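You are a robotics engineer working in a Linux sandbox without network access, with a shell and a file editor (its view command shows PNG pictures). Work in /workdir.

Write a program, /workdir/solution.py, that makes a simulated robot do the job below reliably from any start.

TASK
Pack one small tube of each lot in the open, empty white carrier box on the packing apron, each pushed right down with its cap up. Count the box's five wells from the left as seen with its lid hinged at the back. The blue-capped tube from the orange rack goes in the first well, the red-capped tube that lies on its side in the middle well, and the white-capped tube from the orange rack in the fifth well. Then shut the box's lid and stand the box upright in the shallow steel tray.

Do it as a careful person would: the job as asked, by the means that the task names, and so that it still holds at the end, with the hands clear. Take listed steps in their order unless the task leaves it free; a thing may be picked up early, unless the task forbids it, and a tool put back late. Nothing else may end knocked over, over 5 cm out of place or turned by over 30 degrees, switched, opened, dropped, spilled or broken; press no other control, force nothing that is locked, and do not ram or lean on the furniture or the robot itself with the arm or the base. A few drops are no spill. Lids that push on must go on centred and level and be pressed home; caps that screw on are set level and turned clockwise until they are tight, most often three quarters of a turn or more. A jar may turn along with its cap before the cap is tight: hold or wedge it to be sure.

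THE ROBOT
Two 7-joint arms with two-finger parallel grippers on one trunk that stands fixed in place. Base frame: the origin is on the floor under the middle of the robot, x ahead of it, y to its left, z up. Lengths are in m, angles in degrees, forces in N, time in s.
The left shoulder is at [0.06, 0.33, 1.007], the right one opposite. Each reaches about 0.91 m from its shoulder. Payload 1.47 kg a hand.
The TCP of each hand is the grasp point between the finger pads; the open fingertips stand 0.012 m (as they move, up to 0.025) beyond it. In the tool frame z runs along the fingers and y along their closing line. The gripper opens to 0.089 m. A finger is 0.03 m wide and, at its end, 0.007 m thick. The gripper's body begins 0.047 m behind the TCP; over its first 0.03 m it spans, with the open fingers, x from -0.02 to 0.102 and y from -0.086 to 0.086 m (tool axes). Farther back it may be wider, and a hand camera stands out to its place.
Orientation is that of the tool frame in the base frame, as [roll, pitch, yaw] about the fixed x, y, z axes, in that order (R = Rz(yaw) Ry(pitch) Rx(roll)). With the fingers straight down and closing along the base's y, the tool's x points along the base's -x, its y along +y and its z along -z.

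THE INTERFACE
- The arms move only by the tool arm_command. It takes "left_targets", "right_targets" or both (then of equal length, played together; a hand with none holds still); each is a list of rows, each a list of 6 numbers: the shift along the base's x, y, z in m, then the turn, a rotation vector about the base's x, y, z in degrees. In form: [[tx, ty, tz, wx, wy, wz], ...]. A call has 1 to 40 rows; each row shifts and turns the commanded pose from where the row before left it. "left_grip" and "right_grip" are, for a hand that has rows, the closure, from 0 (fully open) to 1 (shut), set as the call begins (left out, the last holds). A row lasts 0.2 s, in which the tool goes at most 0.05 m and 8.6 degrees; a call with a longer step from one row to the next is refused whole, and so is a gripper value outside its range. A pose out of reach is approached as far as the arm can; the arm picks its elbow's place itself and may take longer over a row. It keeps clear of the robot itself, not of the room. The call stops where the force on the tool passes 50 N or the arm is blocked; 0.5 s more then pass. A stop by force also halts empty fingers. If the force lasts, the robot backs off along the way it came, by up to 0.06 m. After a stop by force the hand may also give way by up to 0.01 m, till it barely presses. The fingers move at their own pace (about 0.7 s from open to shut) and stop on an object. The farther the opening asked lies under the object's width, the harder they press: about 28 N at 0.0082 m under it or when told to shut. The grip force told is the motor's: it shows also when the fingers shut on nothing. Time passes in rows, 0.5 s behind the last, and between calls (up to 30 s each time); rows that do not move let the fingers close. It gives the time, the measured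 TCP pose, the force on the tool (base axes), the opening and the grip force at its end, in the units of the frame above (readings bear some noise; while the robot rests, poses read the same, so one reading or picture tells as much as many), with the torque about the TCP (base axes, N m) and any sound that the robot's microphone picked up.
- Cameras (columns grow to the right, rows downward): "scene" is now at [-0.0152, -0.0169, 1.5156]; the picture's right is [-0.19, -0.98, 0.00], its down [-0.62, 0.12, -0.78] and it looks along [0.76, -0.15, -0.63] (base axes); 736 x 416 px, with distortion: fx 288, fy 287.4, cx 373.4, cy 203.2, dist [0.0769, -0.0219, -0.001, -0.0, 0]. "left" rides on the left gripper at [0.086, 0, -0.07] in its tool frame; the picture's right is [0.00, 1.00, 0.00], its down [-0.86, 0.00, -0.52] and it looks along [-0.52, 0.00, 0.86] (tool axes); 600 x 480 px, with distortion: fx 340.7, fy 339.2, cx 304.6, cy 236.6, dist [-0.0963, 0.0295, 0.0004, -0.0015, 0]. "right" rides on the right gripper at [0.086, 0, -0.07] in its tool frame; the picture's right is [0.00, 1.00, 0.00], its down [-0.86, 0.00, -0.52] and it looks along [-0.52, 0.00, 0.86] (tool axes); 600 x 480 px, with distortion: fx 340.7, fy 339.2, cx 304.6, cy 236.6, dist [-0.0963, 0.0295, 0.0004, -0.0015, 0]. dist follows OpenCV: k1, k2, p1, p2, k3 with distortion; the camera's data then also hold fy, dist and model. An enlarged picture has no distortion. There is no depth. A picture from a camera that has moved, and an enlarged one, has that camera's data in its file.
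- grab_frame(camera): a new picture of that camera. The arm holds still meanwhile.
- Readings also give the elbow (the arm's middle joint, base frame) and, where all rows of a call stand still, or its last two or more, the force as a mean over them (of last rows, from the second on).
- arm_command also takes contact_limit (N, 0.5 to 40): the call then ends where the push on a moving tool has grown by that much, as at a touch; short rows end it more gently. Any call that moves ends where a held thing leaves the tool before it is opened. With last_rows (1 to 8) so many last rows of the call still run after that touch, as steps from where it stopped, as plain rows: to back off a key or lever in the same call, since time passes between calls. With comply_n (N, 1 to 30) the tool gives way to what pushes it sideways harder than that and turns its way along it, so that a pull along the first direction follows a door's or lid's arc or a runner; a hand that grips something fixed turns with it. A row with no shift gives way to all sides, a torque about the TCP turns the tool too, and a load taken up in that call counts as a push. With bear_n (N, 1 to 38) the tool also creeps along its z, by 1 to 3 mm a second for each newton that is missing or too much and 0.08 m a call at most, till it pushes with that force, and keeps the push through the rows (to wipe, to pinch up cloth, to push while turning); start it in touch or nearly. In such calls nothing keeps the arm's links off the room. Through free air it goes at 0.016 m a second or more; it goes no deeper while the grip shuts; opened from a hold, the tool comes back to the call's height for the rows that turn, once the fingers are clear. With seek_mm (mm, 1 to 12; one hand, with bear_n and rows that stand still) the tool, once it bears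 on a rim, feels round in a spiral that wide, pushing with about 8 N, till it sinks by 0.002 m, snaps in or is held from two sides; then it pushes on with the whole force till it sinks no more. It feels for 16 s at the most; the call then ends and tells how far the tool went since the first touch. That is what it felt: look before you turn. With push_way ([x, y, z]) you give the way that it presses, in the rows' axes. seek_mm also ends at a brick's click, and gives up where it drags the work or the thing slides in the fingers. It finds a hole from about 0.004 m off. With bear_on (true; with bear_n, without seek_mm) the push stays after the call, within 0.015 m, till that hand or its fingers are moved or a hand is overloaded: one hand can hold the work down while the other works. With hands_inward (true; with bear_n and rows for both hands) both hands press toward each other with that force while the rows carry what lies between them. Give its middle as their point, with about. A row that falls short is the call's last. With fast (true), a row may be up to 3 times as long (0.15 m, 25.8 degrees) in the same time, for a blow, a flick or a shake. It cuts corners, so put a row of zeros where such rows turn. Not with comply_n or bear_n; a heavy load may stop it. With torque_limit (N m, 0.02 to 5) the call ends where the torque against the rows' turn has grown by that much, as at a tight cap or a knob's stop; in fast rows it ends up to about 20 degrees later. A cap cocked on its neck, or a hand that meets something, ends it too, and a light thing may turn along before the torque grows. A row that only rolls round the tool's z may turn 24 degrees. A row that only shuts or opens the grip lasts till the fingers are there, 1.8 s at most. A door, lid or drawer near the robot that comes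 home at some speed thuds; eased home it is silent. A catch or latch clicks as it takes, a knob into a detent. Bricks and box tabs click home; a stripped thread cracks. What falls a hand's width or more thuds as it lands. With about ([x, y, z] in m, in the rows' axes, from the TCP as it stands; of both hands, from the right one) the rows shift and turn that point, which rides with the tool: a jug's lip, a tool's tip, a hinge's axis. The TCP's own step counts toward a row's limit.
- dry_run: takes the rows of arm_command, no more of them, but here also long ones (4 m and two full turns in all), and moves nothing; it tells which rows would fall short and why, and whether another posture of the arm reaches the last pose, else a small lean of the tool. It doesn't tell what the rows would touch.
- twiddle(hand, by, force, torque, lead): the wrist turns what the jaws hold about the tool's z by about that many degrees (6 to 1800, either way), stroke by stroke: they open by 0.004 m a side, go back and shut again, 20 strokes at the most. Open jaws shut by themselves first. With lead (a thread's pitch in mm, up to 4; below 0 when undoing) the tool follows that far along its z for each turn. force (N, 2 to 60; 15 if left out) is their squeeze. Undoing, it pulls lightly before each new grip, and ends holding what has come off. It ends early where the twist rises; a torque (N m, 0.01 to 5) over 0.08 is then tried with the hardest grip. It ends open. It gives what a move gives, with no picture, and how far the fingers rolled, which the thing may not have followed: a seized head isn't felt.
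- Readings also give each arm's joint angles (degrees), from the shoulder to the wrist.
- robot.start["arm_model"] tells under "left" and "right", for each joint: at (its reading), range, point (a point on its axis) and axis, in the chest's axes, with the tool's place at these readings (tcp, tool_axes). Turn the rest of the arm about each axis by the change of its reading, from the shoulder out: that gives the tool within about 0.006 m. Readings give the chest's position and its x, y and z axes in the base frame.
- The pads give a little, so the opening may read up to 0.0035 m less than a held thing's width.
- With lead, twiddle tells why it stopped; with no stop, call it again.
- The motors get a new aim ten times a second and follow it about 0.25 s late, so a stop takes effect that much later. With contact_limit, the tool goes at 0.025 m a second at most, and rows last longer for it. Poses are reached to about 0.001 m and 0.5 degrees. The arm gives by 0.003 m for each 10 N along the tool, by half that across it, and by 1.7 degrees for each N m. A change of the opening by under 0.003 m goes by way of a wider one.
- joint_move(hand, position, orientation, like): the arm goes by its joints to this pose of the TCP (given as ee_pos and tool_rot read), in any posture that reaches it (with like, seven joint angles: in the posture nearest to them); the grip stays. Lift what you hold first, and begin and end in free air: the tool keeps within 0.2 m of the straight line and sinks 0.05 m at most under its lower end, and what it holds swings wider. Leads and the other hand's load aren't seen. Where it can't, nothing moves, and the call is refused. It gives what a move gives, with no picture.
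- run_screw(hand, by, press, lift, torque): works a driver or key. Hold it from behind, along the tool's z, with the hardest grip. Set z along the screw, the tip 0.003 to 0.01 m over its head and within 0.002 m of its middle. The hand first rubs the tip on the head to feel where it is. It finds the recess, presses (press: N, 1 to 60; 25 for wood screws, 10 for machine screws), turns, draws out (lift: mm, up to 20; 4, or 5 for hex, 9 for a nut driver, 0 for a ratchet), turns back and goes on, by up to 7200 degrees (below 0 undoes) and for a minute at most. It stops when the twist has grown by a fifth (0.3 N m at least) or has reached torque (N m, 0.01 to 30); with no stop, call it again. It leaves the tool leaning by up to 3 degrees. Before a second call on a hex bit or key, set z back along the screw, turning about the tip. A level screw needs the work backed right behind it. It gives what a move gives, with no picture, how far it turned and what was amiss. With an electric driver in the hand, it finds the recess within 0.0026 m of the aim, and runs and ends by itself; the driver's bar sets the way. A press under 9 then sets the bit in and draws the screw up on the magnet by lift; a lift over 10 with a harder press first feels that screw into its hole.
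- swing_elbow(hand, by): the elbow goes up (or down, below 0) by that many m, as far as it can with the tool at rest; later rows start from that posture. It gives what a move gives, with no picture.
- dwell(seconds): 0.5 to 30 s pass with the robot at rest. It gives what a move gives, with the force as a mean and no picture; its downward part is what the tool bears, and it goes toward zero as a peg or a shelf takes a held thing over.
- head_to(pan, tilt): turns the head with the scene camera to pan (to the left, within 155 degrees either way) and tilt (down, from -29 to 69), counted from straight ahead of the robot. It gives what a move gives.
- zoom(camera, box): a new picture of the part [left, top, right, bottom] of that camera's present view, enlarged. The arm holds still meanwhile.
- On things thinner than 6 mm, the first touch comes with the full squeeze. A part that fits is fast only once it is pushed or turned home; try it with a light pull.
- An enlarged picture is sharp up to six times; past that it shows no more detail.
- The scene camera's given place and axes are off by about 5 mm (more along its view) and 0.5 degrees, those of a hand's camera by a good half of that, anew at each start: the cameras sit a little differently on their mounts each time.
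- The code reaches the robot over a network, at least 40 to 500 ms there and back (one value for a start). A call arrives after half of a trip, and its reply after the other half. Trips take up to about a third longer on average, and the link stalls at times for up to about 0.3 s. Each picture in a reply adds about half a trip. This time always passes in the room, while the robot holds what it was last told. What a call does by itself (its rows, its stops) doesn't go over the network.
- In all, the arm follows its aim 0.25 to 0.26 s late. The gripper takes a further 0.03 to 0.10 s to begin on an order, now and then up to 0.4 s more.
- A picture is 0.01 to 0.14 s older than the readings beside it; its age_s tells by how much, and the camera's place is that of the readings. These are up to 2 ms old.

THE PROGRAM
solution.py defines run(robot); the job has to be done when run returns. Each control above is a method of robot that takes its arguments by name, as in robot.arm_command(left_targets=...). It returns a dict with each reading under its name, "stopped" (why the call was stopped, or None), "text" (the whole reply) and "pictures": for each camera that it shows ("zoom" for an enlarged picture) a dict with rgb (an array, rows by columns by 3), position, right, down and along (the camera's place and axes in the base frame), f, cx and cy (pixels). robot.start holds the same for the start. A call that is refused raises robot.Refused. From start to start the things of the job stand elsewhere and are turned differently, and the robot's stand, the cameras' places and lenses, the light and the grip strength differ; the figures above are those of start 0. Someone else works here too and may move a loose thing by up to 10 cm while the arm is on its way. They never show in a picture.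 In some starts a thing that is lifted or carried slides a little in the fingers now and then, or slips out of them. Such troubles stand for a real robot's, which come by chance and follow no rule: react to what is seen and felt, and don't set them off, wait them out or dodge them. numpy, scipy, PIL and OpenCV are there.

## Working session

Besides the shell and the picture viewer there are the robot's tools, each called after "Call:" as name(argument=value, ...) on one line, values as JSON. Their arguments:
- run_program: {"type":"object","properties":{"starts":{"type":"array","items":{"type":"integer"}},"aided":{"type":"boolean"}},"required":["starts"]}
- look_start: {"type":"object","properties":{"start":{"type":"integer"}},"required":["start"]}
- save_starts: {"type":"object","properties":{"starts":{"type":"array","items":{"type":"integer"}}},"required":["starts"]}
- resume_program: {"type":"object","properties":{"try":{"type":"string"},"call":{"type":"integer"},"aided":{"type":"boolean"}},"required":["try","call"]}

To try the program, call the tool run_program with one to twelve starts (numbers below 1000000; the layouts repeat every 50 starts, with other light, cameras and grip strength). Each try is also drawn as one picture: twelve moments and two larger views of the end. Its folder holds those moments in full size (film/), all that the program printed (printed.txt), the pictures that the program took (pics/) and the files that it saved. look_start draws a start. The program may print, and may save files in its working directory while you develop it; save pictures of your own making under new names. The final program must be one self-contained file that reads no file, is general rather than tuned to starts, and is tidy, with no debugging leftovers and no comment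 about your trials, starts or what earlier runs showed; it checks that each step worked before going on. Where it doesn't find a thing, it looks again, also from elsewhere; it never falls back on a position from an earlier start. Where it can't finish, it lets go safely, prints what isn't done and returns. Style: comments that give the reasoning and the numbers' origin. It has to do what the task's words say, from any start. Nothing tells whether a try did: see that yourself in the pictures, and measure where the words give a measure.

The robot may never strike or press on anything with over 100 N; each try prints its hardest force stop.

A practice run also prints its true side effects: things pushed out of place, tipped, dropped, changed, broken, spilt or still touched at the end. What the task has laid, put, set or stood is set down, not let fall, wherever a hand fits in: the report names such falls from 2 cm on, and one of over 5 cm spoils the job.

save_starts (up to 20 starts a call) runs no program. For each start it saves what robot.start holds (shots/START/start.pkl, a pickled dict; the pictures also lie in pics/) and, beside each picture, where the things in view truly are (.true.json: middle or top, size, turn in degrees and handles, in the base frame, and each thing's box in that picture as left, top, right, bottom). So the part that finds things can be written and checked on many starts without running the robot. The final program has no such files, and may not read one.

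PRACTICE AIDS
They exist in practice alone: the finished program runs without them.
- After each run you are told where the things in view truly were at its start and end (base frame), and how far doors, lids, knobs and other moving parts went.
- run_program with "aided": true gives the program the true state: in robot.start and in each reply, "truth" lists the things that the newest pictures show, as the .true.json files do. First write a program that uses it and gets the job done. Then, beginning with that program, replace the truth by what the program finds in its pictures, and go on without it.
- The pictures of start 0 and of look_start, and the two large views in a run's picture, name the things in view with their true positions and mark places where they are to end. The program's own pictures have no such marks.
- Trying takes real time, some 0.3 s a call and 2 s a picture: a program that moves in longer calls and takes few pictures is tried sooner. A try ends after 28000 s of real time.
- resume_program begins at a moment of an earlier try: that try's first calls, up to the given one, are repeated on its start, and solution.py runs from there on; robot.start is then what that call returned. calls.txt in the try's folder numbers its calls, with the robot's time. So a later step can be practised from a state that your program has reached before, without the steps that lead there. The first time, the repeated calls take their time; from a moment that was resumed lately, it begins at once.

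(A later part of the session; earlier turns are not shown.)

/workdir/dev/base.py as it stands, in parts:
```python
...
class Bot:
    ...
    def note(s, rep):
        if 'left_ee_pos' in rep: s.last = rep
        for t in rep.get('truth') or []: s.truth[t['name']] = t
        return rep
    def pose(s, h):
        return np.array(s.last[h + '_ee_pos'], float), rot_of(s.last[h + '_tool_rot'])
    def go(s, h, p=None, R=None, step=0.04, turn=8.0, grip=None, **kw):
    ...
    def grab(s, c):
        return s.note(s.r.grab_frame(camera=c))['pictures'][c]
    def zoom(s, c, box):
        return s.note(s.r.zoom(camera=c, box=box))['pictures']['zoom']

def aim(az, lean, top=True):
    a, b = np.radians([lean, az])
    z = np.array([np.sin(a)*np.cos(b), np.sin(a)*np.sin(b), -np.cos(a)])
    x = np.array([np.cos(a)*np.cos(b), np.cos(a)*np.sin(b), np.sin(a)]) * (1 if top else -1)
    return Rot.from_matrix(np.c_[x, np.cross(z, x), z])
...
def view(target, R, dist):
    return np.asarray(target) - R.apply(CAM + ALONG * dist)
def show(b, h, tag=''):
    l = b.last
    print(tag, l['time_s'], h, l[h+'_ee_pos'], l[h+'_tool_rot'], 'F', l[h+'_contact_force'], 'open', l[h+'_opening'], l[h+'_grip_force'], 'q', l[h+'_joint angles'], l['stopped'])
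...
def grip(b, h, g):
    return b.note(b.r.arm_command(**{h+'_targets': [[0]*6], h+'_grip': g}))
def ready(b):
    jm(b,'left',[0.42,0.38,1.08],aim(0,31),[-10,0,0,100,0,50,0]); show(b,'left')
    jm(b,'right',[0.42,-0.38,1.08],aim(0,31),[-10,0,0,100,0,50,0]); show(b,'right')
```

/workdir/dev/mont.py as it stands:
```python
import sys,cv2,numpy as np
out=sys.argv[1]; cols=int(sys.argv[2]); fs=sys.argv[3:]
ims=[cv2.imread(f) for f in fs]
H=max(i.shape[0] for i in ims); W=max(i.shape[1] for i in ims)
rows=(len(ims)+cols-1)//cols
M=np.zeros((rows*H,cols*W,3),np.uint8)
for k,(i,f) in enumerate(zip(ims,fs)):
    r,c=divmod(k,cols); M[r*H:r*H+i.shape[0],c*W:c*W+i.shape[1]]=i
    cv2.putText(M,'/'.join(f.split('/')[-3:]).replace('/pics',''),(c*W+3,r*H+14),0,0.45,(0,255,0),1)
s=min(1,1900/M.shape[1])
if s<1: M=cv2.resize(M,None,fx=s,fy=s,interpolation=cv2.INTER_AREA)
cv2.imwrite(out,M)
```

Call:
run_program(starts=[15], aided=true)

```text
start 15: the program ran to its end; ended at 74 s after 65 calls; force stops 0; side effects: none; picture: runs/005_start15/film.png
truly, at the start (base frame, m): small tube middle [0.757, -0.236, 0.846], turned -90.0 degrees; first well of the carrier box in dial pocket 4 top [0.633, 0.116, 0.822], turned -57.0 degrees; racked small tube middle [0.757, -0.158, 0.846], turned -90.0 degrees; last well of the carrier box in dial pocket 4 top [0.665, 0.066, 0.822], turned -57.0 degrees; red-capped old-lot tube middle [0.653, -0.047, 0.826], turned 0.0 degrees; middle well of the carrier box in dial pocket 4 top [0.649, 0.091, 0.822], turned -57.0 degrees; box lid middle [0.663, 0.1, 0.883], turned to 120.0 degrees (shut 0.0, open 115.0); carrier box middle [0.649, 0.091, 0.845], turned -57.0 degrees; steel tray middle [0.522, -0.303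, 0.828], turned 102.0 degrees
truly, at the end (base frame, m): small tube middle [0.757, -0.236, 0.846], turned -90.0 degrees; first well of the carrier box in dial pocket 4 top [0.633, 0.116, 0.822], turned -57.0 degrees; racked small tube middle [0.757, -0.158, 0.846], turned -90.0 degrees; last well of the carrier box in dial pocket 4 top [0.665, 0.066, 0.822], turned -57.0 degrees; red-capped old-lot tube middle [0.653, -0.047, 0.826], turned 0.0 degrees; middle well of the carrier box in dial pocket 4 top [0.649, 0.091, 0.822], turned -57.0 degrees; box lid middle [0.663, 0.1, 0.883], turned to 120.0 degrees (shut 0.0, open 115.0); carrier box middle [0.649, 0.091, 0.845], turned -57.0 degrees; steel tray middle [0.522, -0.303, 0.828], turned 102.0 degrees; tube rack middle [0.77, -0.21, 0.831], turned -90.0 degrees; top drawer middle [0.592, 0.09, 0.655], slid to 0.0 (shut 0.0, open 0.34); box lid middle [0.963, -0.05, 0.871], turned to -0.0 degrees (shut 0.0, open 115.0); carrier box middle [0.965, -0.05, 0.845], turned -95.0 degrees; marker pen middle [0.965, -0.215, 0.829], turned -84.0 degrees; check scale tare button middle [0.859, -0.42, 0.839], slid to -0.0 (shut 0.0, open 0.002); check scale middle [0.917, -0.375, 0.829], turned -90.0 degrees
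truly, parts that move: box lid turns from 0 (shut) to 115 (open) degrees: 120 at the start, 120 to 120 on the way, 120 at the end; check button slides from 0 (shut) to 4 (open) mm: -0 at the start, -0 to -0 on the way, -0 at the end; emergency stop button slides from 0 (shut) to 7 (open) mm: 0 at the start, 0 to 0 on the way, 0 at the end; index button slides from 0 (shut) to 4 (open) mm: -0 at the start, -0 to -0 on the way, -0 at the end; reset button slides from 0 (shut) to 4 (open) mm: -0 at the start, -0 to -0 on the way, -0 at the end; box lid turns from 0 (shut) to 115 (open) degrees: 120 at the start, 120 to 120 on the way, 120 at the end; top drawer slides from 0 (shut) to 340 (open) mm: 0 at the start, 0 to 0 on the way, 0 at the end; box lid turns from 0 (shut) to 115 (open) degrees: -0 at the start, -0 to -0 on the way, -0 at the end
9, -90.1] F [-0.1, 0.1, -0.5] open 0.0178 0.1 q [56.7, 25.2, -50.8, 107.3, 66.3, 68.3, -114.2] None
 63.5 left [0.579, 0.0611, 0.9301] [-179.8, -39.9, -90.1] F [0.6, 0.0, -0.2] open 0.0178 0.1 q [57.5, 25.7, -49.6, 106.3, 66.9, 67.2, -112.6] None
 65.2 left [0.5797, 0.0395, 0.9306] [-179.8, -39.9, -90.1] F [0.4, 0.8, 0.6] open 0.0178 0.1 q [58.3, 26.6, -48.2, 104.8, 67.5, 66.0, -110.7] None
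 66.9 left [0.5784, 0.0198, 0.9292] [-179.9, -39.8, -90.1] F [-0.8, 0.8, 0.1] open 0.0178 0.1 q [59.1, 27.4, -46.9, 103.9, 68.2, 64.6, -109.2] None
 68.5 left [0.5795, -0.0002, 0.9302] [-179.9, -39.9, -90.1] F [-0.3, 0.5, -1.5] open 0.0178 0.0 q [59.5, 28.5, -45.7, 102.0, 68.7, 63.8, -107.4] None
 70.3 left [0.5801, -0.0189, 0.9304] [-179.8, -39.8, -90.1] F [0.1, -0.1, 0.1] open 0.0178 0.0 q [61.1, 30.3, -46.2, 100.1, 70.0, 63.8, -105.9] None
 72.0 left [0.5799, -0.0385, 0.9302] [-179.8, -40.0, -90.1] F [0.2, 1.4, -0.2] open 0.0178 0.0 q [61.5, 31.4, -44.9, 98.4, 70.6, 62.8, -104.4] None
STOP stopped in row 1 (left hand): the force on the tool changed by as much as was asked (hand on the other arm); the commanded pose now lies on the row's line, as far along as the tool got
 73.5 left [0.5803, -0.0432, 0.9309] [-179.8, -40.1, -90.1] F [0.9, 0.3, -0.6] open 0.0178 0.1 q [61.1, 31.6, -44.3, 97.8, 70.6, 62.7, -103.9] stopped in row 1 (left hand): the force on the tool changed by as much as was asked (hand on the other arm); the commanded pose now lies on the row's line, as far along as the tool got
time_s: 73.5
left_ee_pos: [0.5803, -0.0432, 0.9309]
left_tool_rot: [-179.8, -40.1, -90.1]
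left_contact_force: [0.9, 0.3, -0.6]
left_torque: [-0.19, -0.06, 0.01]
left_opening: 0.0178
left_grip_force: 0.1
left_joint angles: [61.1, 31.6, -44.3, 97.8, 70.6, 62.7, -103.9]
left_elbow: [0.1827, 0.1834, 1.2356]
right_ee_pos: [0.5814, -0.1035, 0.9299]
right_tool_rot: [-179.8, -41.0, 89.7]
right_contact_force: [-0.8, -2.4, 0.0]
right_torque: [0.22, -0.02, 0.03]
right_opening: 0.0169
right_grip_force: 0.1
right_joint angles: [-51.4, 41.6, 73.5, 112.8, 0.2, 41.9, -76.9]
right_elbow: [0.2283, -0.4614, 1.2144]
left joints allow a turn about the tool's z of: [70.0, -280.0]
chest position: [-0.0002, -0.0, 1.0069]
chest axes: [[1.0, 0.0, 0.0], [0.0, 1.0, 0.0001], [0.0, -0.0001, 1.0]]
head pan, tilt: [-21.3, 39.9]
stopped in row 1 (left hand): the force on the tool changed by as much as was asked (hand on the other arm); the commanded pose now lies on the row's line, as far along as the tool got
```

```bash
cd /workdir; head -32 runs/005_start15/printed.txt | cut -c1-200; ls runs/005_start15/pics/*.png | xargs -n1 basename | tr '\n' ' '; Z=($(ls runs/005_start15/pics/*zoom.png)); python3 dev/mont.py /tmp/m.png 3 ${Z[0]} ${Z[2]} ${Z[4]} ${Z[5]} ${Z[6]} ${Z[7]} ${Z[9]} $(ls runs/005_start15/pics/*left.png | sed -n '3p;9p')
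```

```text
 3.3 left [0.4204, 0.3803, 1.0803] [179.9, -31.0, 0.1] F [0.5, 0.6, -0.5] open 0.0887 0.0 q [-20.3, -47.2, 7.3, 147.9, 16.5, 49.7, -21.2] None
 7.4 right [0.42, -0.3801, 1.08] [-180.0, -30.9, 0.0] F [-0.3, 0.1, 0.5] open 0.0888 0.1 q [-20.2, -47.3, 7.3, 147.9, 16.3, 49.8, -21.1] None
 11.8 right [0.5471, -0.1007, 0.9801] [179.9, -0.1, 0.1] F [-0.6, 0.4, 0.1] open 0.0888 0.2 q [-13.8, 16.9, 44.6, 98.8, -12.8, 69.4, 34.0] None
 15.5 left [0.5508, 0.0577, 1.0455] [-178.3, -86.0, -91.5] F [-0.2, 0.2, -0.6] open 0.0887 0.1 q [41.6, 18.8, -42.3, 116.5, 97.1, 94.8, -130.3] None
 18.4 right [0.5469, -0.1009, 0.9797] [180.0, -0.2, 0.1] F [-0.3, 0.3, -0.2] open 0.0618 0.0 q [-13.9, 16.8, 44.6, 99.1, -12.6, 69.1, 33.9] None
 21.4 right [0.5468, -0.1009, 0.9797] [180.0, -0.2, 0.1] F [-1.1, 0.5, -0.9] open 0.0361 0.0 q [-13.9, 16.8, 44.6, 99.1, -12.6, 69.1, 33.9] None
 24.3 right [0.5469, -0.1009, 0.9797] [180.0, -0.2, 0.1] F [-0.2, -0.6, 0.7] open 0.022 0.0 q [-13.9, 16.8, 44.6, 99.1, -12.6, 69.1, 33.9] None
 27.2 right [0.5469, -0.1009, 0.9797] [180.0, -0.2, 0.1] F [-0.2, 1.1, -0.2] open 0.0129 0.1 q [-13.9, 16.8, 44.6, 99.1, -12.6, 69.1, 33.9] None
 30.1 right [0.5469, -0.1009, 0.9797] [180.0, -0.2, 0.1] F [0.4, 0.7, -0.3] open 0.0 22.2 q [-13.9, 16.8, 44.6, 99.1, -12.6, 69.1, 33.9] None
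 33.6 right [0.5488, -0.1, 0.9802] [179.6, 0.1, 90.0] F [0.0, 0.2, -0.5] open 0.0 22.0 q [-26.3, 23.1, 61.2, 98.1, -21.6, 71.3, -50.0] None
 36.0 right [0.5489, -0.1002, 0.9804] [179.6, 0.1, 89.9] F [-1.2, -0.5, 0.0] open 0.014 0.0 q [-26.3, 23.0, 61.2, 98.2, -21.5, 71.2, -50.0] None
 38.4 right [0.5489, -0.1002, 0.9804] [179.6, 0.1, 89.9] F [-0.4, 0.9, 0.5] open 0.0358 0.1 q [-26.3, 23.0, 61.2, 98.2, -21.5, 71.2, -50.0] None
 40.9 right [0.5489, -0.1002, 0.9804] [179.6, 0.1, 89.9] F [-0.3, -0.6, -0.2] open 0.0888 0.1 q [-26.3, 23.0, 61.2, 98.2, -21.5, 71.2, -50.0] None
[0.0005, 0, 0] 43.7 right [0.5489, -0.1002, 0.9804] [179.6, 0.1, 89.9] F [-0.5, -0.2, -0.4] open 0.0888 0.1 q [-26.3, 23.0, 61.2, 98.2, -21.5, 71.2, -50.0] None
[0.0005, 0, 0] 44.8 right [0.55, -0.1002, 0.9803] [179.6, 0.1, 89.9] F [-0.2, 0.2, 0.0] open 0.0888 0.0 q [-26.2, 23.2, 61.1, 98.0, -21.7, 71.3, -50.0] None
[0, 0.0005, 0] 45.8 right [0.5503, -0.0995, 0.9802] [179.6, 0.1, 89.9] F [-0.3, -0.5, 0.4] open 0.0888 0.1 q [-25.9, 23.4, 61.0, 97.8, -21.8, 71.4, -49.8] None
[0, -0.001, 0] 46.9 right [0.5508, -0.101, 0.9801] [179.6, 0.1, 89.9] F [1.0, 1.0, -0.1] open 0.0888 0.1 q [-26.1, 23.3, 61.0, 97.8, -21.7, 71.4, -50.0] None
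[0, 0, 0.0003] 48.0 right [0.5508, -0.1009, 0.9801] [179.6, 0.1, 89.9] F [-0.2, -0.3, 0.6] open 0.0888 0.1 q [-26.1, 23.3, 61.0, 97.8, -21.7, 71.4, -50.0] None
[0, 0, 0] 49.0 right [0.5508, -0.1009, 0.9801] [179.6, 0.1, 89.9] F [0.4, 0.0, -0.7] open 0.0888 0.1 q [-26.1, 23.3, 61.0, 97.8, -21.8, 71.4, -50.0] None
[0, 0, 0] 50.1 right [0.5508, -0.1009, 0.9801] [179.6, 0.1, 89.9] F [0.9, -0.2, 0.6] open 0.0888 0.2 q [-26.1, 23.3, 61.0, 97.8, -21.8, 71.4, -50.0] None
[-0.002, 0, 0] 51.1 right [0.5477, -0.1008, 0.9811] [179.6, 0.1, 89.9] F [0.4, -0.3, -0.8] open 0.0888 0.0 q [-26.6, 22.7, 61.3, 98.4, -21.3, 71.2, -50.1] None
[0, 0, 0] 52.2 right [0.548, -0.1009, 0.981] [179.6, 0.1, 89.9] F [-0.8, -0.1, 0.0] open 0.0888 0.0 q [-26.6, 22.7, 61.3, 98.4, -21.3, 71.2, -50.1] None
 54.5 right [0.5801, -0.1005, 0.9295] [-179.8, -40.0, 90.0] F [0.8, -1.0, -0.4] open 0.0888 0.1 q [-50.5, 40.9, 73.1, 112.6, -0.2, 42.2, -76.3] None
 56.7 left [0.5797, 0.1006, 0.9293] [-179.9, -40.0, -90.1] F [0.1, -0.6, -0.5] open 0.0887 0.1 q [54.0, 24.2, -50.0, 108.0, 65.0, 69.1, -115.6] None
 61.8 left [0.5789, 0.0798, 0.9298] [-179.8, -39.9, -90.1] F [-0.1, 0.1, -0.5] open 0.0178 0.1 q [56.7, 25.2, -50.8, 107.3, 66.3, 68.3, -114.2] None
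 63.5 left [0.579, 0.0611, 0.9301] [-179.8, -39.9, -90.1] F [0.6, 0.0, -0.2] open 0.0178 0.1 q [57.5, 25.7, -49.6, 106.3, 66.9, 67.2, -112.6] None
 65.2 left [0.5797, 0.0395, 0.9306] [-179.8, -39.9, -90.1] F [0.4, 0.8, 0.6] open 0.0178 0.1 q [58.3, 26.6, -48.2, 104.8, 67.5, 66.0, -110.7] None
 66.9 left [0.5784, 0.0198, 0.9292] [-179.9, -39.8, -90.1] F [-0.8, 0.8, 0.1] open 0.0178 0.1 q [59.1, 27.4, -46.9, 103.9, 68.2, 64.6, -109.2] None
 68.5 left [0.5795, -0.0002, 0.9302] [-179.9, -39.9, -90.1] F [-0.3, 0.5, -1.5] open 0.0178 0.0 q [59.5, 28.5, -45.7, 102.0, 68.7, 63.8, -107.4] None
 70.3 left [0.5801, -0.0189, 0.9304] [-179.8, -39.8, -90.1] F [0.1, -0.1, 0.1] open 0.0178 0.0 q [61.1, 30.3, -46.2, 100.1, 70.0, 63.8, -105.9] None
 72.0 left [0.5799, -0.0385, 0.9302] [-179.8, -40.0, -90.1] F [0.2, 1.4, -0.2] open 0.0178 0.0 q [61.5, 31.4, -44.9, 98.4, 70.6, 62.8, -104.4] None
STOP stopped in row 1 (left hand): the force on the tool changed by as much as was asked (hand on the other arm); the commanded pose now lies on the row's line, as far along as the tool got
000_left.png 000_right.png 000_scene.png 004_scene.png 005_left.png 006_right.png 010_left.png 011_right.png 012_zoom.png 014_left.png 015_right.png 016_zoom.png 019_left.png 020_right.png 021_zoom.png 023_left.png 024_right.png 025_zoom.png 028_left.png 029_right.png 030_zoom.png 032_left.png 033_right.png 034_zoom.png 037_left.png 038_zoom.png 040_left.png 041_zoom.png 043_left.png 044_zoom.png 047_left.png 048_zoom.png 049_scene.png 076_scene.png 
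```

View /tmp/m.png

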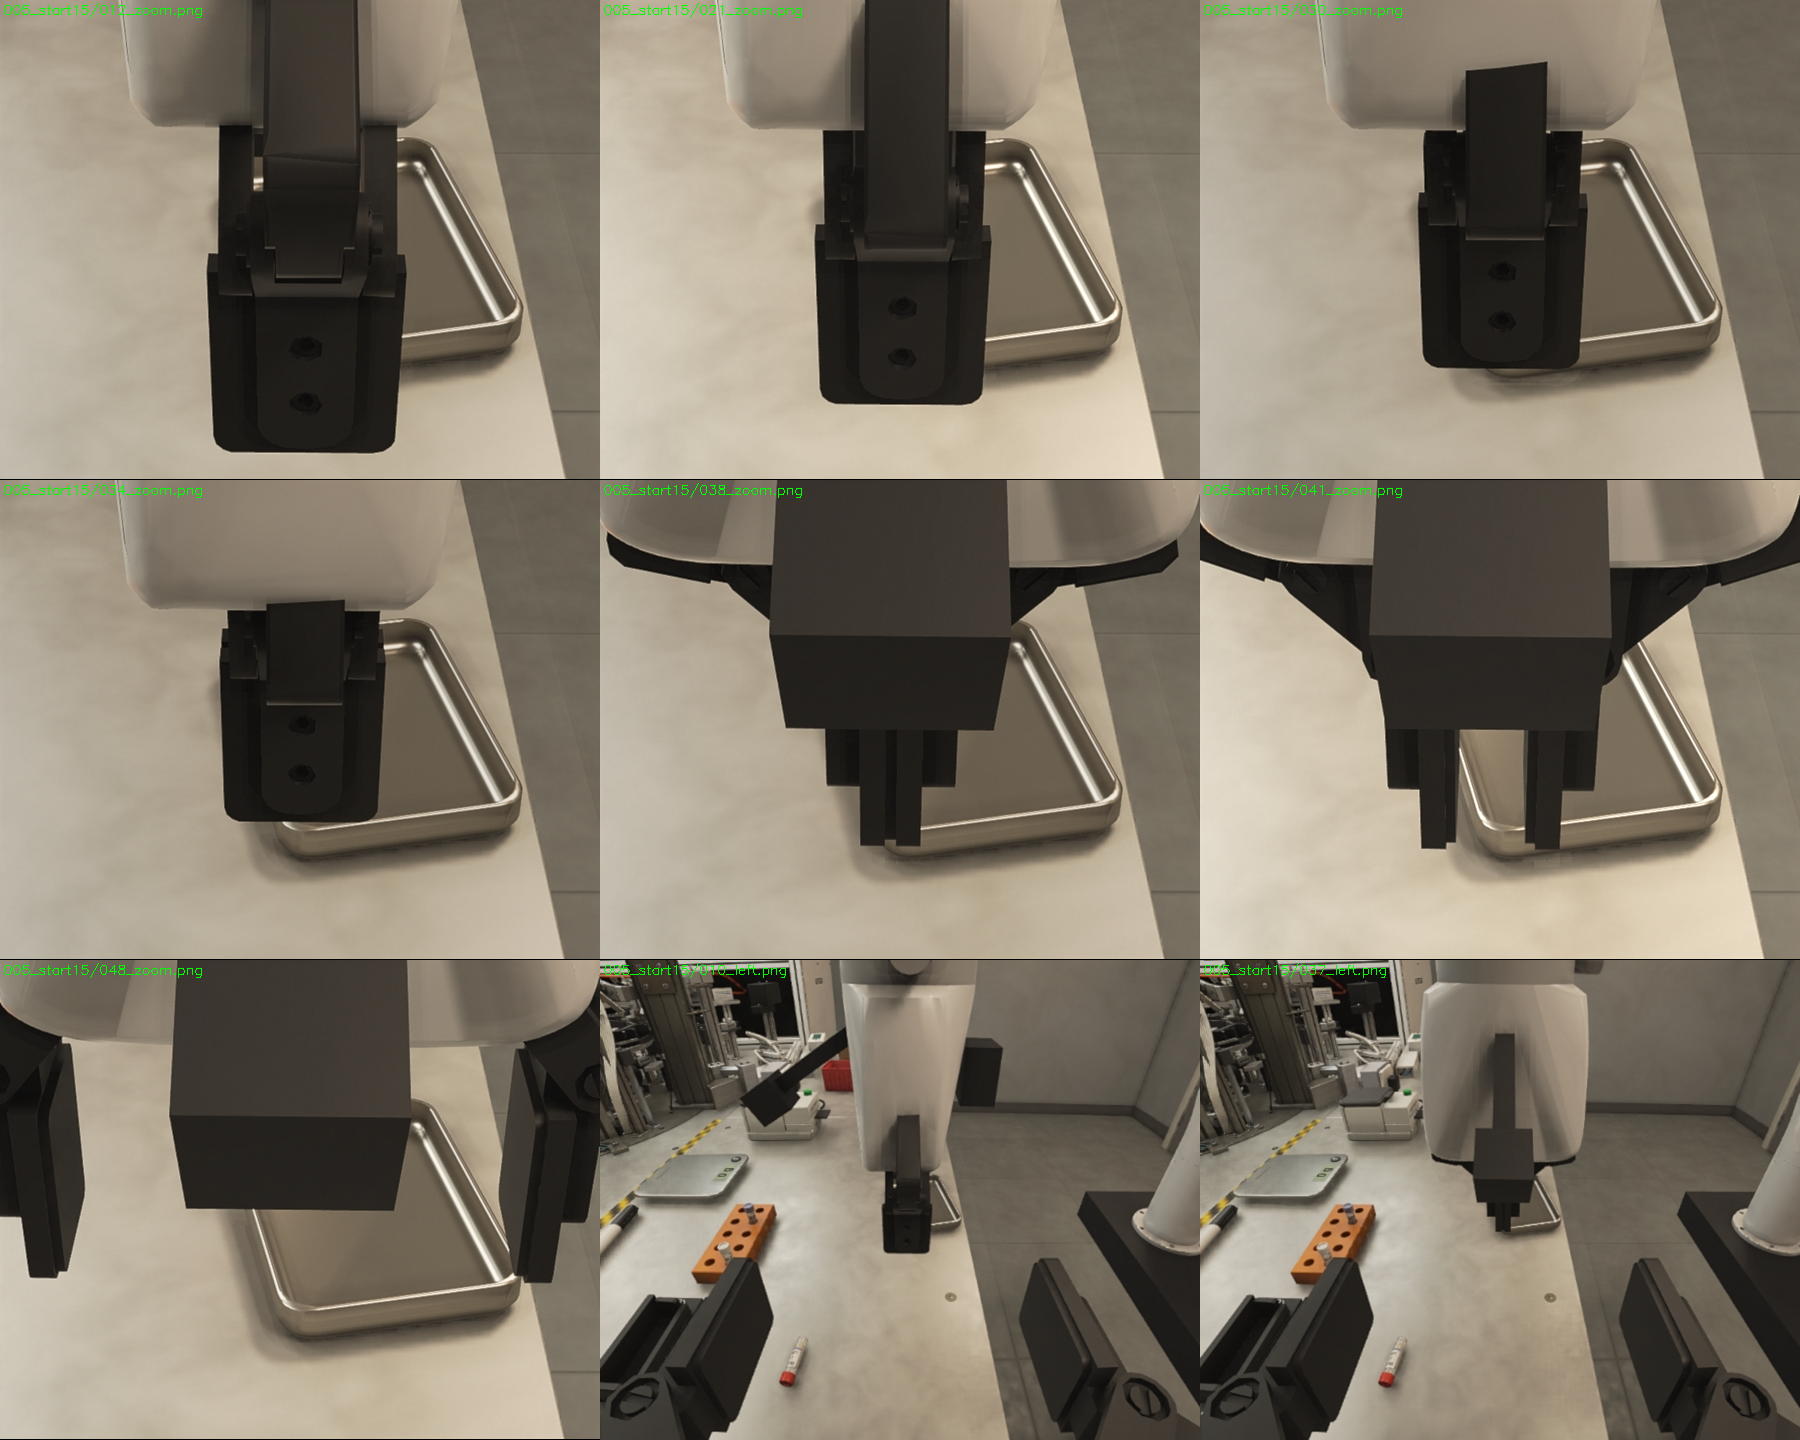

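```bash
cd /workdir; cat >> dev/base.py <<'E'
def settle(b, h, p, R, tol=0.0003, n=6):
    for k in range(n):
        q, Q = b.pose(h)
        e = np.asarray(p) - q; w = (R*Q.inv()).as_rotvec(degrees=True)
        if np.linalg.norm(e) < tol and np.linalg.norm(w) < 0.5: break
        b.note(b.r.arm_command(**{h+'_targets': [[float(x) for x in np.r_[e*0.7, w*0.7]]]}))
        print('   settle', np.round(e*1000,1), np.round(w,1))
def tr(b, *names):
    b.grab('scene')
    for t in b.last.get('truth') or []:
        if any(n in t['name'] for n in names) and 'well' not in t['name']: print('    ', {k:v for k,v in t.items() if k in('name','centre','yaw','tilt','now')})
def hv(az): return np.array([np.cos(np.radians(az)), np.sin(np.radians(az)), 0])
Z = np.array([0,0,1.0])
E
cat > dev/ex4.py <<'E'
def run(robot):
    b = Bot(robot); T = b.truth
    ready(b); b.grab('scene'); b.grab('right'); b.grab('left')
    box = np.array(T['carrier box']['centre']); 
    box = np.array([0.649,0.091,0.845]); yaw=-57
    top = np.array([0.757,-0.236,0.870])
    # fingertip length: touch the table
    for g in (0.85,):
        b.go('right',[0.62,-0.15,0.86],aim(20,0),grip=g); show(b,'right')
        b.go('right',[0.62,-0.15,0.83],contact_limit=2,step=0.002); show(b,'right','table touch')
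    b.go('right',[0.62,-0.15,0.93])
    az=10; R=aim(az,30)
    P = top - hv(az)*0.0164 + Z*0.012
    b.go('right',P+Z*0.04,R,grip=0.65); b.grab('right')
    b.go('right',P,R,step=0.015); settle(b,'right',P,R); b.grab('right')
    grip(b,'right',1.0); show(b,'right','gripped'); b.grab('right')
    b.go('right',P+Z*0.06,R,step=0.015); show(b,'right'); b.grab('right'); b.zoom('right',[230,240,380,400])
    az=yaw+90; R=aim(az,30)
    well = box - hv(yaw)*0.03; well[2]=0.822+0.047
    P = well - hv(az)*0.0164 + Z*0.012
    Rl=aim(yaw,80); b.go('left',view(box+Z*0.03,Rl,0.2),Rl); show(b,'left')
    b.go('right',P+Z*0.07,R); b.grab('left'); b.grab('right')
    b.go('right',P+Z*0.035,R,step=0.01); settle(b,'right',P+Z*0.035,R); b.grab('left'); b.grab('right'); tr(b,'tube','box')
    b.go('right',P+Z*0.016,R,step=0.002,contact_limit=2); show(b,'right','in'); print(P); b.grab('left'); tr(b,'tube','box')
    grip(b,'right',0.78); show(b,'right'); b.grab('left'); tr(b,'tube','box')
    b.go('right',P+Z*0.07,R,step=0.01); b.grab('left'); b.grab('right'); tr(b,'tube','box')
E
cat dev/base.py dev/ex4.py > solution.py
```

```text
(no output)
```

Call:
run_program(starts=[15], aided=true)

```text
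start 15: the program ran to its end; ended at 57 s after 44 calls; force stops 0; side effects: none; picture: runs/006_start15/film.png
truly, at the start (base frame, m): small tube middle [0.757, -0.236, 0.846], turned -90.0 degrees; first well of the carrier box in dial pocket 4 top [0.633, 0.116, 0.822], turned -57.0 degrees; racked small tube middle [0.757, -0.158, 0.846], turned -90.0 degrees; last well of the carrier box in dial pocket 4 top [0.665, 0.066, 0.822], turned -57.0 degrees; red-capped old-lot tube middle [0.653, -0.047, 0.826], turned 0.0 degrees; middle well of the carrier box in dial pocket 4 top [0.649, 0.091, 0.822], turned -57.0 degrees; box lid middle [0.663, 0.1, 0.883], turned to 120.0 degrees (shut 0.0, open 115.0); carrier box middle [0.649, 0.091, 0.845], turned -57.0 degrees; steel tray middle [0.522, -0.303, 0.828], turned 102.0 degrees
truly, at the end (base frame, m): small tube middle [0.632, 0.116, 0.845], turned -72.0 degrees; first well of the carrier box in dial pocket 4 top [0.632, 0.117, 0.822], turned -57.0 degrees; last well of the carrier box in dial pocket 4 top [0.665, 0.066, 0.822], turned -57.0 degrees; red-capped old-lot tube middle [0.653, -0.047, 0.826], turned 0.0 degrees; middle well of the carrier box in dial pocket 4 top [0.649, 0.091, 0.822], turned -57.0 degrees; box lid middle [0.663, 0.101, 0.883], turned to 120.0 degrees (shut 0.0, open 115.0); carrier box middle [0.649, 0.091, 0.845], turned -57.0 degrees; steel tray middle [0.522, -0.303, 0.828], turned 102.0 degrees; check button middle [0.795, 0.349, 0.895], slid to -0.0 (shut 0.0, open 0.004); top drawer middle [0.592, 0.09, 0.655], slid to 0.0 (shut 0.0, open 0.34); index button middle [0.795, 0.413, 0.895], slid to -0.0 (shut 0.0, open 0.004); tube rack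 middle [0.6, 0.35, 0.625], turned -90.0 degrees; hex key middle [0.95, 0.11, 0.822], turned -100.0 degrees; reset button middle [0.795, 0.477, 0.895], slid to -0.0 (shut 0.0, open 0.004); tube rack middle [0.77, -0.21, 0.831], turned -90.0 degrees; feeder switch middle [0.886, 0.413, 0.901], turned to 0.0 degrees (shut 0.0, open 90.0)
truly, parts that move: box lid turns from 0 (shut) to 115 (open) degrees: 120 at the start, 120 to 120 on the way, 120 at the end; check button slides from 0 (shut) to 4 (open) mm: -0 at the start, -0 to -0 on the way, -0 at the end; emergency stop button slides from 0 (shut) to 7 (open) mm: 0 at the start, 0 to 0 on the way, 0 at the end; index button slides from 0 (shut) to 4 (open) mm: -0 at the start, -0 to -0 on the way, -0 at the end; reset button slides from 0 (shut) to 4 (open) mm: -0 at the start, -0 to -0 on the way, -0 at the end; box lid turns from 0 (shut) to 115 (open) degrees: 120 at the start, 120 to 120 on the way, 120 at the end; top drawer slides from 0 (shut) to 340 (open) mm: 0 at the start, 0 to 0 on the way, 0 at the end; box lid turns from 0 (shut) to 115 (open) degrees: -0 at the start, -0 to -0 on the way, -0 at the end
7, 0.826], 'yaw': 0.0, 'tilt': 88}
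     {'name': 'box lid', 'centre': [0.664, 0.101, 0.883], 'now': 120.0}
     {'name': 'carrier box', 'centre': [0.649, 0.092, 0.845], 'yaw': -58.0, 'tilt': 0}
     {'name': 'tube rack', 'centre': [0.6, 0.35, 0.625], 'yaw': -90.0, 'tilt': 0}
     {'name': 'tube rack', 'centre': [0.77, -0.21, 0.831], 'yaw': -90.0, 'tilt': 0}
in 49.2 right [0.6182, 0.1068, 0.8965] [-179.9, -29.7, 33.0] F [0.0, 0.6, -0.3] open 0.0124 27.7 q [16.7, 36.2, 25.5, 93.2, -35.0, 26.9, 28.7] None
[0.61890663 0.10722804 0.881     ]
     {'name': 'small tube', 'centre': [0.632, 0.116, 0.859], 'yaw': -72.0, 'tilt': 0}
     {'name': 'racked small tube', 'centre': [0.757, -0.158, 0.846], 'yaw': -90.0, 'tilt': 0}
     {'name': 'red-capped old-lot tube', 'centre': [0.653, -0.047, 0.826], 'yaw': 0.0, 'tilt': 88}
     {'name': 'box lid', 'centre': [0.663, 0.101, 0.883], 'now': 120.0}
     {'name': 'carrier box', 'centre': [0.649, 0.092, 0.845], 'yaw': -57.0, 'tilt': 0}
     {'name': 'tube rack', 'centre': [0.6, 0.35, 0.625], 'yaw': -90.0, 'tilt': 0}
     {'name': 'tube rack', 'centre': [0.77, -0.21, 0.831], 'yaw': -90.0, 'tilt': 0}
 51.5 right [0.6182, 0.1067, 0.8966] [-179.9, -29.7, 33.0] F [0.2, -0.3, 0.3] open 0.0192 0.1 q [16.7, 36.2, 25.5, 93.2, -35.0, 26.9, 28.7] None
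     {'name': 'small tube', 'centre': [0.632, 0.116, 0.845], 'yaw': -72.0, 'tilt': 0}
     {'name': 'racked small tube', 'centre': [0.757, -0.158, 0.846], 'yaw': -90.0, 'tilt': 0}
     {'name': 'red-capped old-lot tube', 'centre': [0.653, -0.047, 0.826], 'yaw': 0.0, 'tilt': 88}
     {'name': 'box lid', 'centre': [0.663, 0.101, 0.883], 'now': 120.0}
     {'name': 'carrier box', 'centre': [0.649, 0.091, 0.845], 'yaw': -57.0, 'tilt': 0}
     {'name': 'tube rack', 'centre': [0.6, 0.35, 0.625], 'yaw': -90.0, 'tilt': 0}
     {'name': 'tube rack', 'centre': [0.77, -0.21, 0.831], 'yaw': -90.0, 'tilt': 0}
     {'name': 'small tube', 'centre': [0.632, 0.116, 0.845], 'yaw': -72.0, 'tilt': 0}
     {'name': 'racked small tube', 'centre': [0.757, -0.158, 0.846], 'yaw': -90.0, 'tilt': 0}
     {'name': 'red-capped old-lot tube', 'centre': [0.653, -0.047, 0.826], 'yaw': 0.0, 'tilt': 88}
     {'name': 'box lid', 'centre': [0.663, 0.101, 0.883], 'now': 120.0}
     {'name': 'carrier box', 'centre': [0.649, 0.091, 0.845], 'yaw': -57.0, 'tilt': 0}
     {'name': 'tube rack', 'centre': [0.6, 0.35, 0.625], 'yaw': -90.0, 'tilt': 0}
     {'name': 'tube rack', 'centre': [0.77, -0.21, 0.831], 'yaw': -90.0, 'tilt': 0}
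```

```bash
cd /workdir; grep -v "{'name" runs/006_start15/printed.txt | cut -c1-220; grep "'small tube" runs/006_start15/printed.txt; cat > dev/m.sh <<'E'
#!/bin/bash
# m.sh run cols pattern [from] [count]
python3 /workdir/dev/mont.py /tmp/m.png $2 $(ls /workdir/runs/$1*/pics/*.png | grep -v 000_ | grep -E "$3" | tail -n +${4:-1} | head -${5:-12})
E
chmod +x dev/m.sh; dev/m.sh 006 4 'left|right|zoom' 3 16
```

```text
 3.3 left [0.4204, 0.3803, 1.0803] [179.9, -31.0, 0.1] F [0.5, 0.6, -0.5] open 0.0887 0.0 q [-20.3, -47.2, 7.3, 147.9, 16.5, 49.7, -21.2] None
 7.4 right [0.42, -0.3801, 1.08] [-180.0, -30.9, 0.0] F [-0.3, 0.1, 0.5] open 0.0888 0.1 q [-20.2, -47.3, 7.3, 147.9, 16.3, 49.8, -21.1] None
 11.9 right [0.621, -0.1503, 0.8595] [-180.0, -0.2, 20.0] F [-0.5, -0.1, 1.0] open 0.0137 0.1 q [-6.5, 32.2, 29.5, 95.6, -18.3, 56.8, 9.3] None
STOP stopped in row 9 (right hand): the force on the tool changed by as much as was asked; the commanded pose now lies on the row's line, as far along as the tool got
table touch 14.6 right [0.6194, -0.1498, 0.8451] [-180.0, -0.1, 19.9] F [0.3, 0.5, 0.2] open 0.0137 0.1 q [-6.2, 33.1, 28.9, 96.6, -18.8, 55.1, 9.8] stopped in row 9 (right hand): the force on the tool changed by as much
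   settle [-2.   1.1 -0.9] [-0.2  0.4 -0.1]
   settle [ 0.2 -0.2  0. ] [-0.2  0.4  0. ]
   settle [-0.4  0.8 -0.6] [ 0.1 -0.3  0.4]
gripped 25.3 right [0.741, -0.2387, 0.8821] [179.7, -30.1, 10.3] F [-0.6, -0.4, 0.1] open 0.0124 27.5 q [-11.0, 32.2, 19.8, 101.6, -22.6, 18.8, 12.5] None
 27.6 right [0.7408, -0.2391, 0.9415] [179.9, -30.0, 10.2] F [0.2, 0.0, 0.3] open 0.0124 28.0 q [-13.4, 27.3, 23.5, 99.1, -18.2, 26.5, 9.0] None
 32.4 left [0.596, 0.1739, 0.9124] [179.3, -80.0, -56.1] F [0.4, 0.0, 0.3] open 0.0887 0.0 q [104.8, -83.3, -92.6, 136.4, 42.6, -5.3, -129.2] None
   settle [1.  1.  1.1] [-0.4 -0.2 -0.1]
   settle [ 0.7 -0.1  1.1] [-0.2 -0.3  0. ]
   settle [0.1 0.  0.3] [ 0.5 -0.1 -0.1]
   settle [-0.5 -0.8 -0.2] [-0.1  0.2 -0.1]
   settle [-0.4 -0.8  0. ] [-0.1  0.2 -0.1]
   settle [-0.1  0.3  0.2] [-0.1  0.2 -0.1]
in 49.2 right [0.6182, 0.1068, 0.8965] [-179.9, -29.7, 33.0] F [0.0, 0.6, -0.3] open 0.0124 27.7 q [16.7, 36.2, 25.5, 93.2, -35.0, 26.9, 28.7] None
[0.61890663 0.10722804 0.881     ]
 51.5 right [0.6182, 0.1067, 0.8966] [-179.9, -29.7, 33.0] F [0.2, -0.3, 0.3] open 0.0192 0.1 q [16.7, 36.2, 25.5, 93.2, -35.0, 26.9, 28.7] None
     {'name': 'small tube', 'centre': [0.632, 0.116, 0.879], 'yaw': -72.0, 'tilt': 0}
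     {'name': 'small tube', 'centre': [0.632, 0.116, 0.859], 'yaw': -72.0, 'tilt': 0}
     {'name': 'small tube', 'centre': [0.632, 0.116, 0.845], 'yaw': -72.0, 'tilt': 0}
     {'name': 'small tube', 'centre': [0.632, 0.116, 0.845], 'yaw': -72.0, 'tilt': 0}
```

View /tmp/m.png

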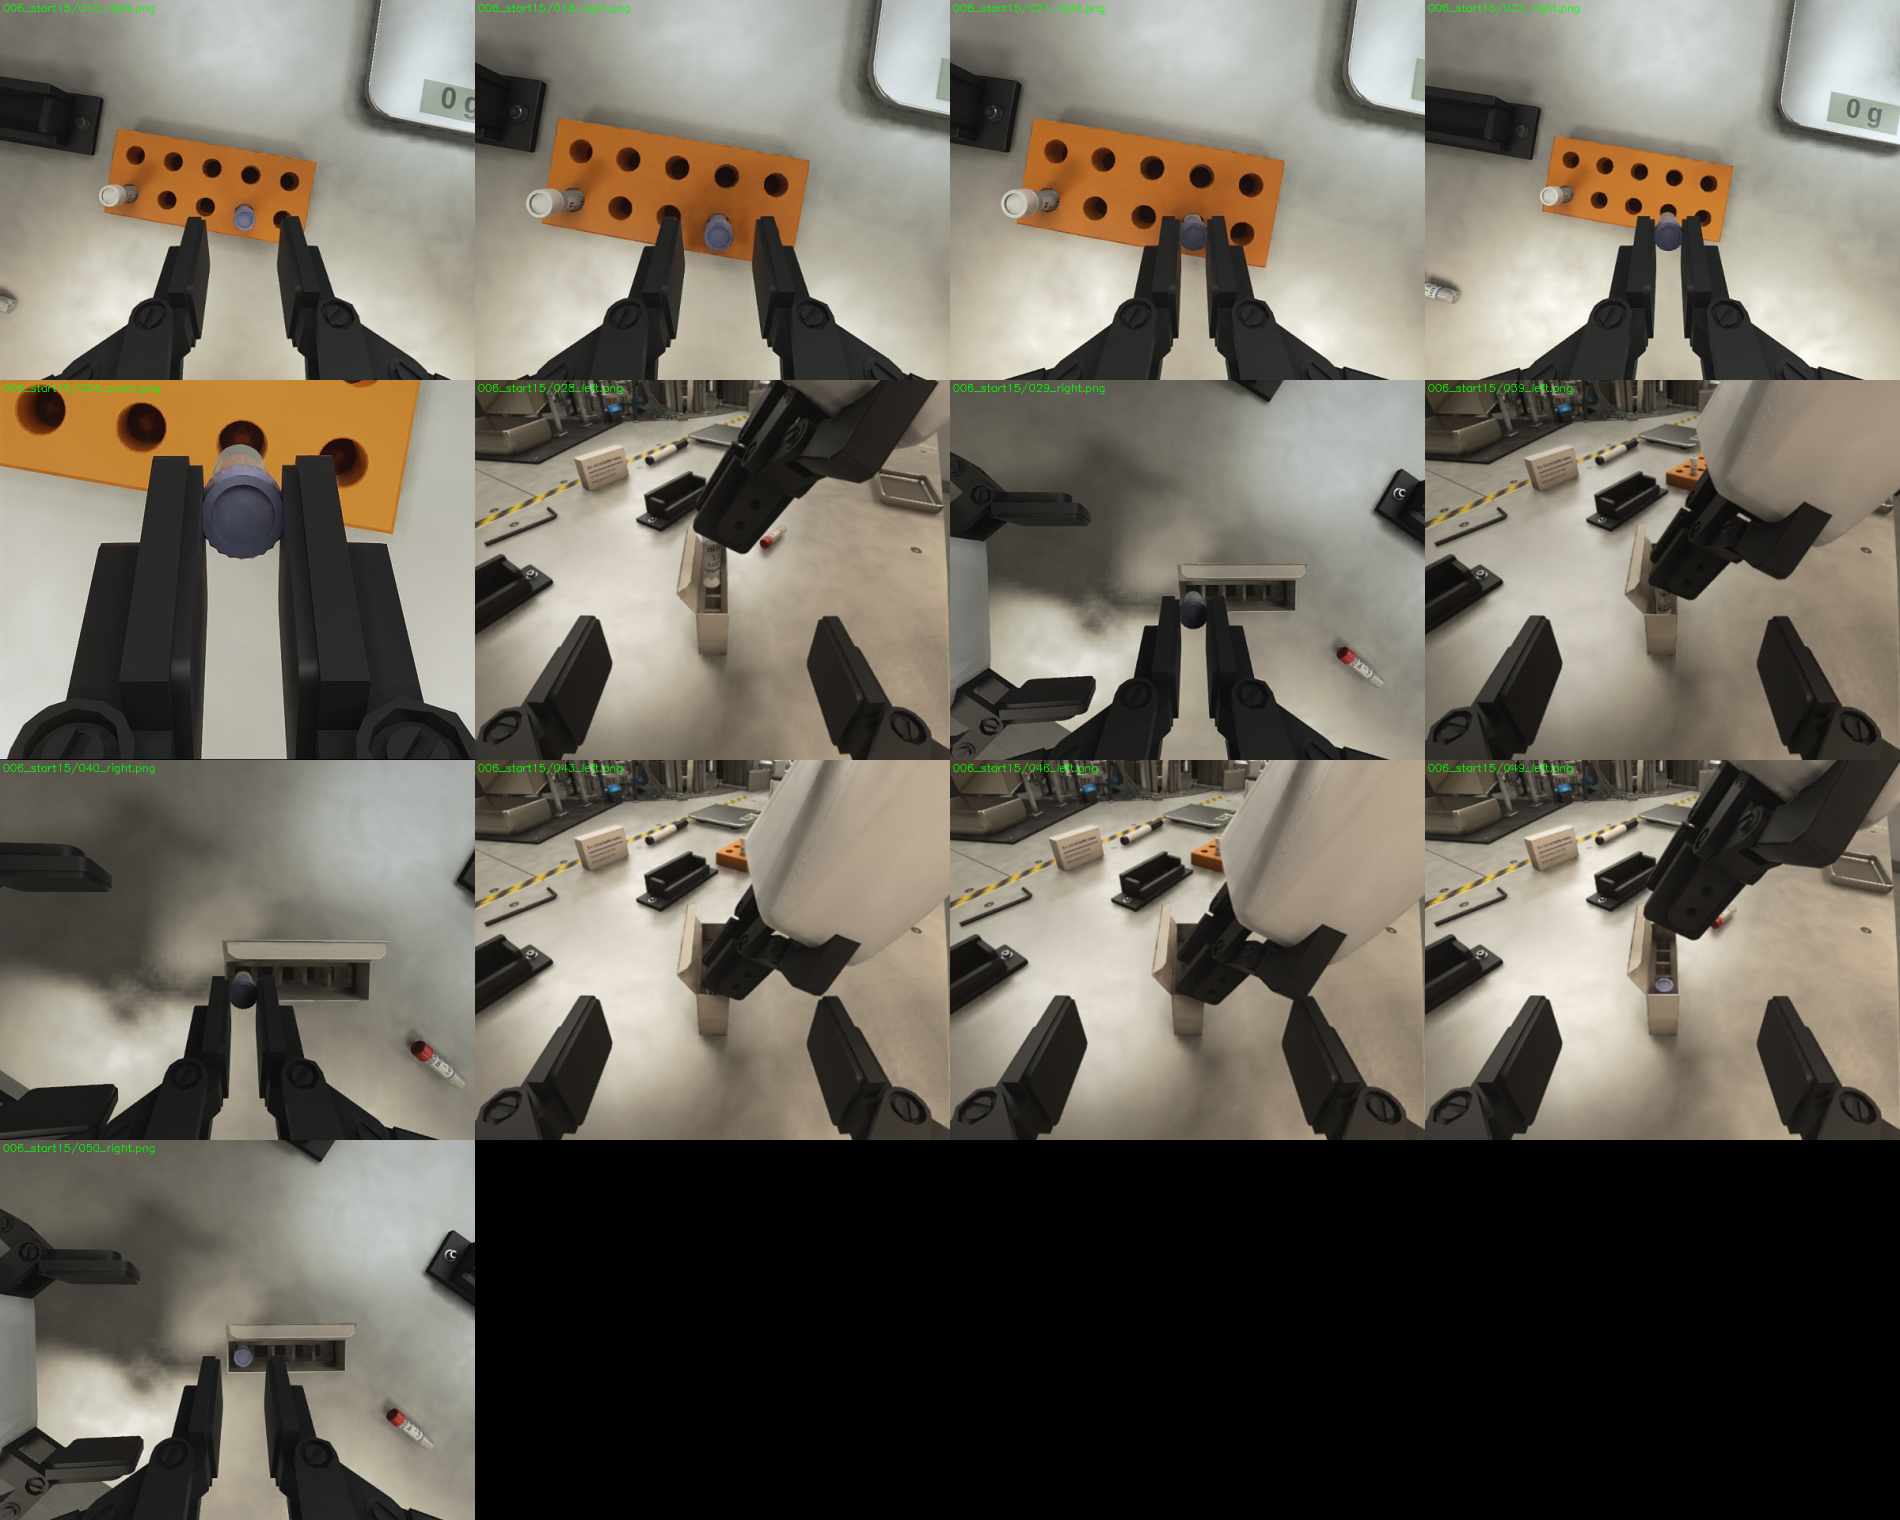

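```bash
cd /workdir; tail -22 runs/006_start15/calls.txt | tr '\n' ';'; cat > dev/ex5.py <<'E'
def st(b,tag):
    o=[]
    for t in b.last.get('truth') or []:
        if t['name']=='carrier box' and t['centre'][0]<0.85: o.append((t['centre'],t['yaw'],t['tilt']))
        if t['name']=='box lid' and t['centre'][0]<0.85: o.append(t['now'])
    print(tag,o)
def run(robot):
    b = Bot(robot); T = b.truth
    box = np.array([0.649,0.091,0.82]); yaw=-57; back=hv(yaw+90)
    p,_=b.pose('right'); b.go('right',p+[-0.05,-0.1,0.05])
    Rr=aim(yaw+150,70); b.go('right',view(box+Z*0.05,Rr,0.22),Rr); show(b,'right')
    p,_=b.pose('left'); b.go('left',p+[0,0,0.06])
    R=aim(yaw,0)
    b.go('left',box+back*0.036+Z*0.13,R,grip=1.0)
    b.go('left',box+back*0.036+Z*(0.064+0.025),R,step=0.01); show(b,'left')
    for k in range(12):
        b.note(robot.arm_command(left_targets=[list(map(float,-back*0.0015))+[0,0,0]]*2)); b.grab('right'); st(b,k); print(b.last['left_contact_force'])
    for k in range(5):
        rep=b.note(robot.arm_command(left_targets=[list(map(float,-Z*0.0015))+[0,0,0]]*2,contact_limit=5)); show(b,'left'); print(rep['text'][-200:]); b.grab('right'); st(b,k)
    p,_=b.pose('left'); b.go('left',p+[0,0,0.05],step=0.01); b.grab('right'); st(b,'end')
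E
cat dev/base.py dev/ex5.py > solution.py
```

```text
23 35.6 s grab_frame;24 36.1 s grab_frame;25 38.0 s arm_command;26 39.1 s arm_command;27 40.1 s arm_command;28 41.2 s arm_command;29 42.4 s arm_command;30 43.5 s arm_command;31 44.6 s arm_command;32 45.0 s grab_frame;33 45.6 s grab_frame;34 46.2 s grab_frame;35 49.2 s arm_command;36 49.6 s grab_frame;37 50.1 s grab_frame;38 51.5 s arm_command;39 51.9 s grab_frame;40 52.4 s grab_frame;41 54.8 s arm_command;42 55.1 s grab_frame;43 55.7 s grab_frame;44 56.4 s grab_frame;
```

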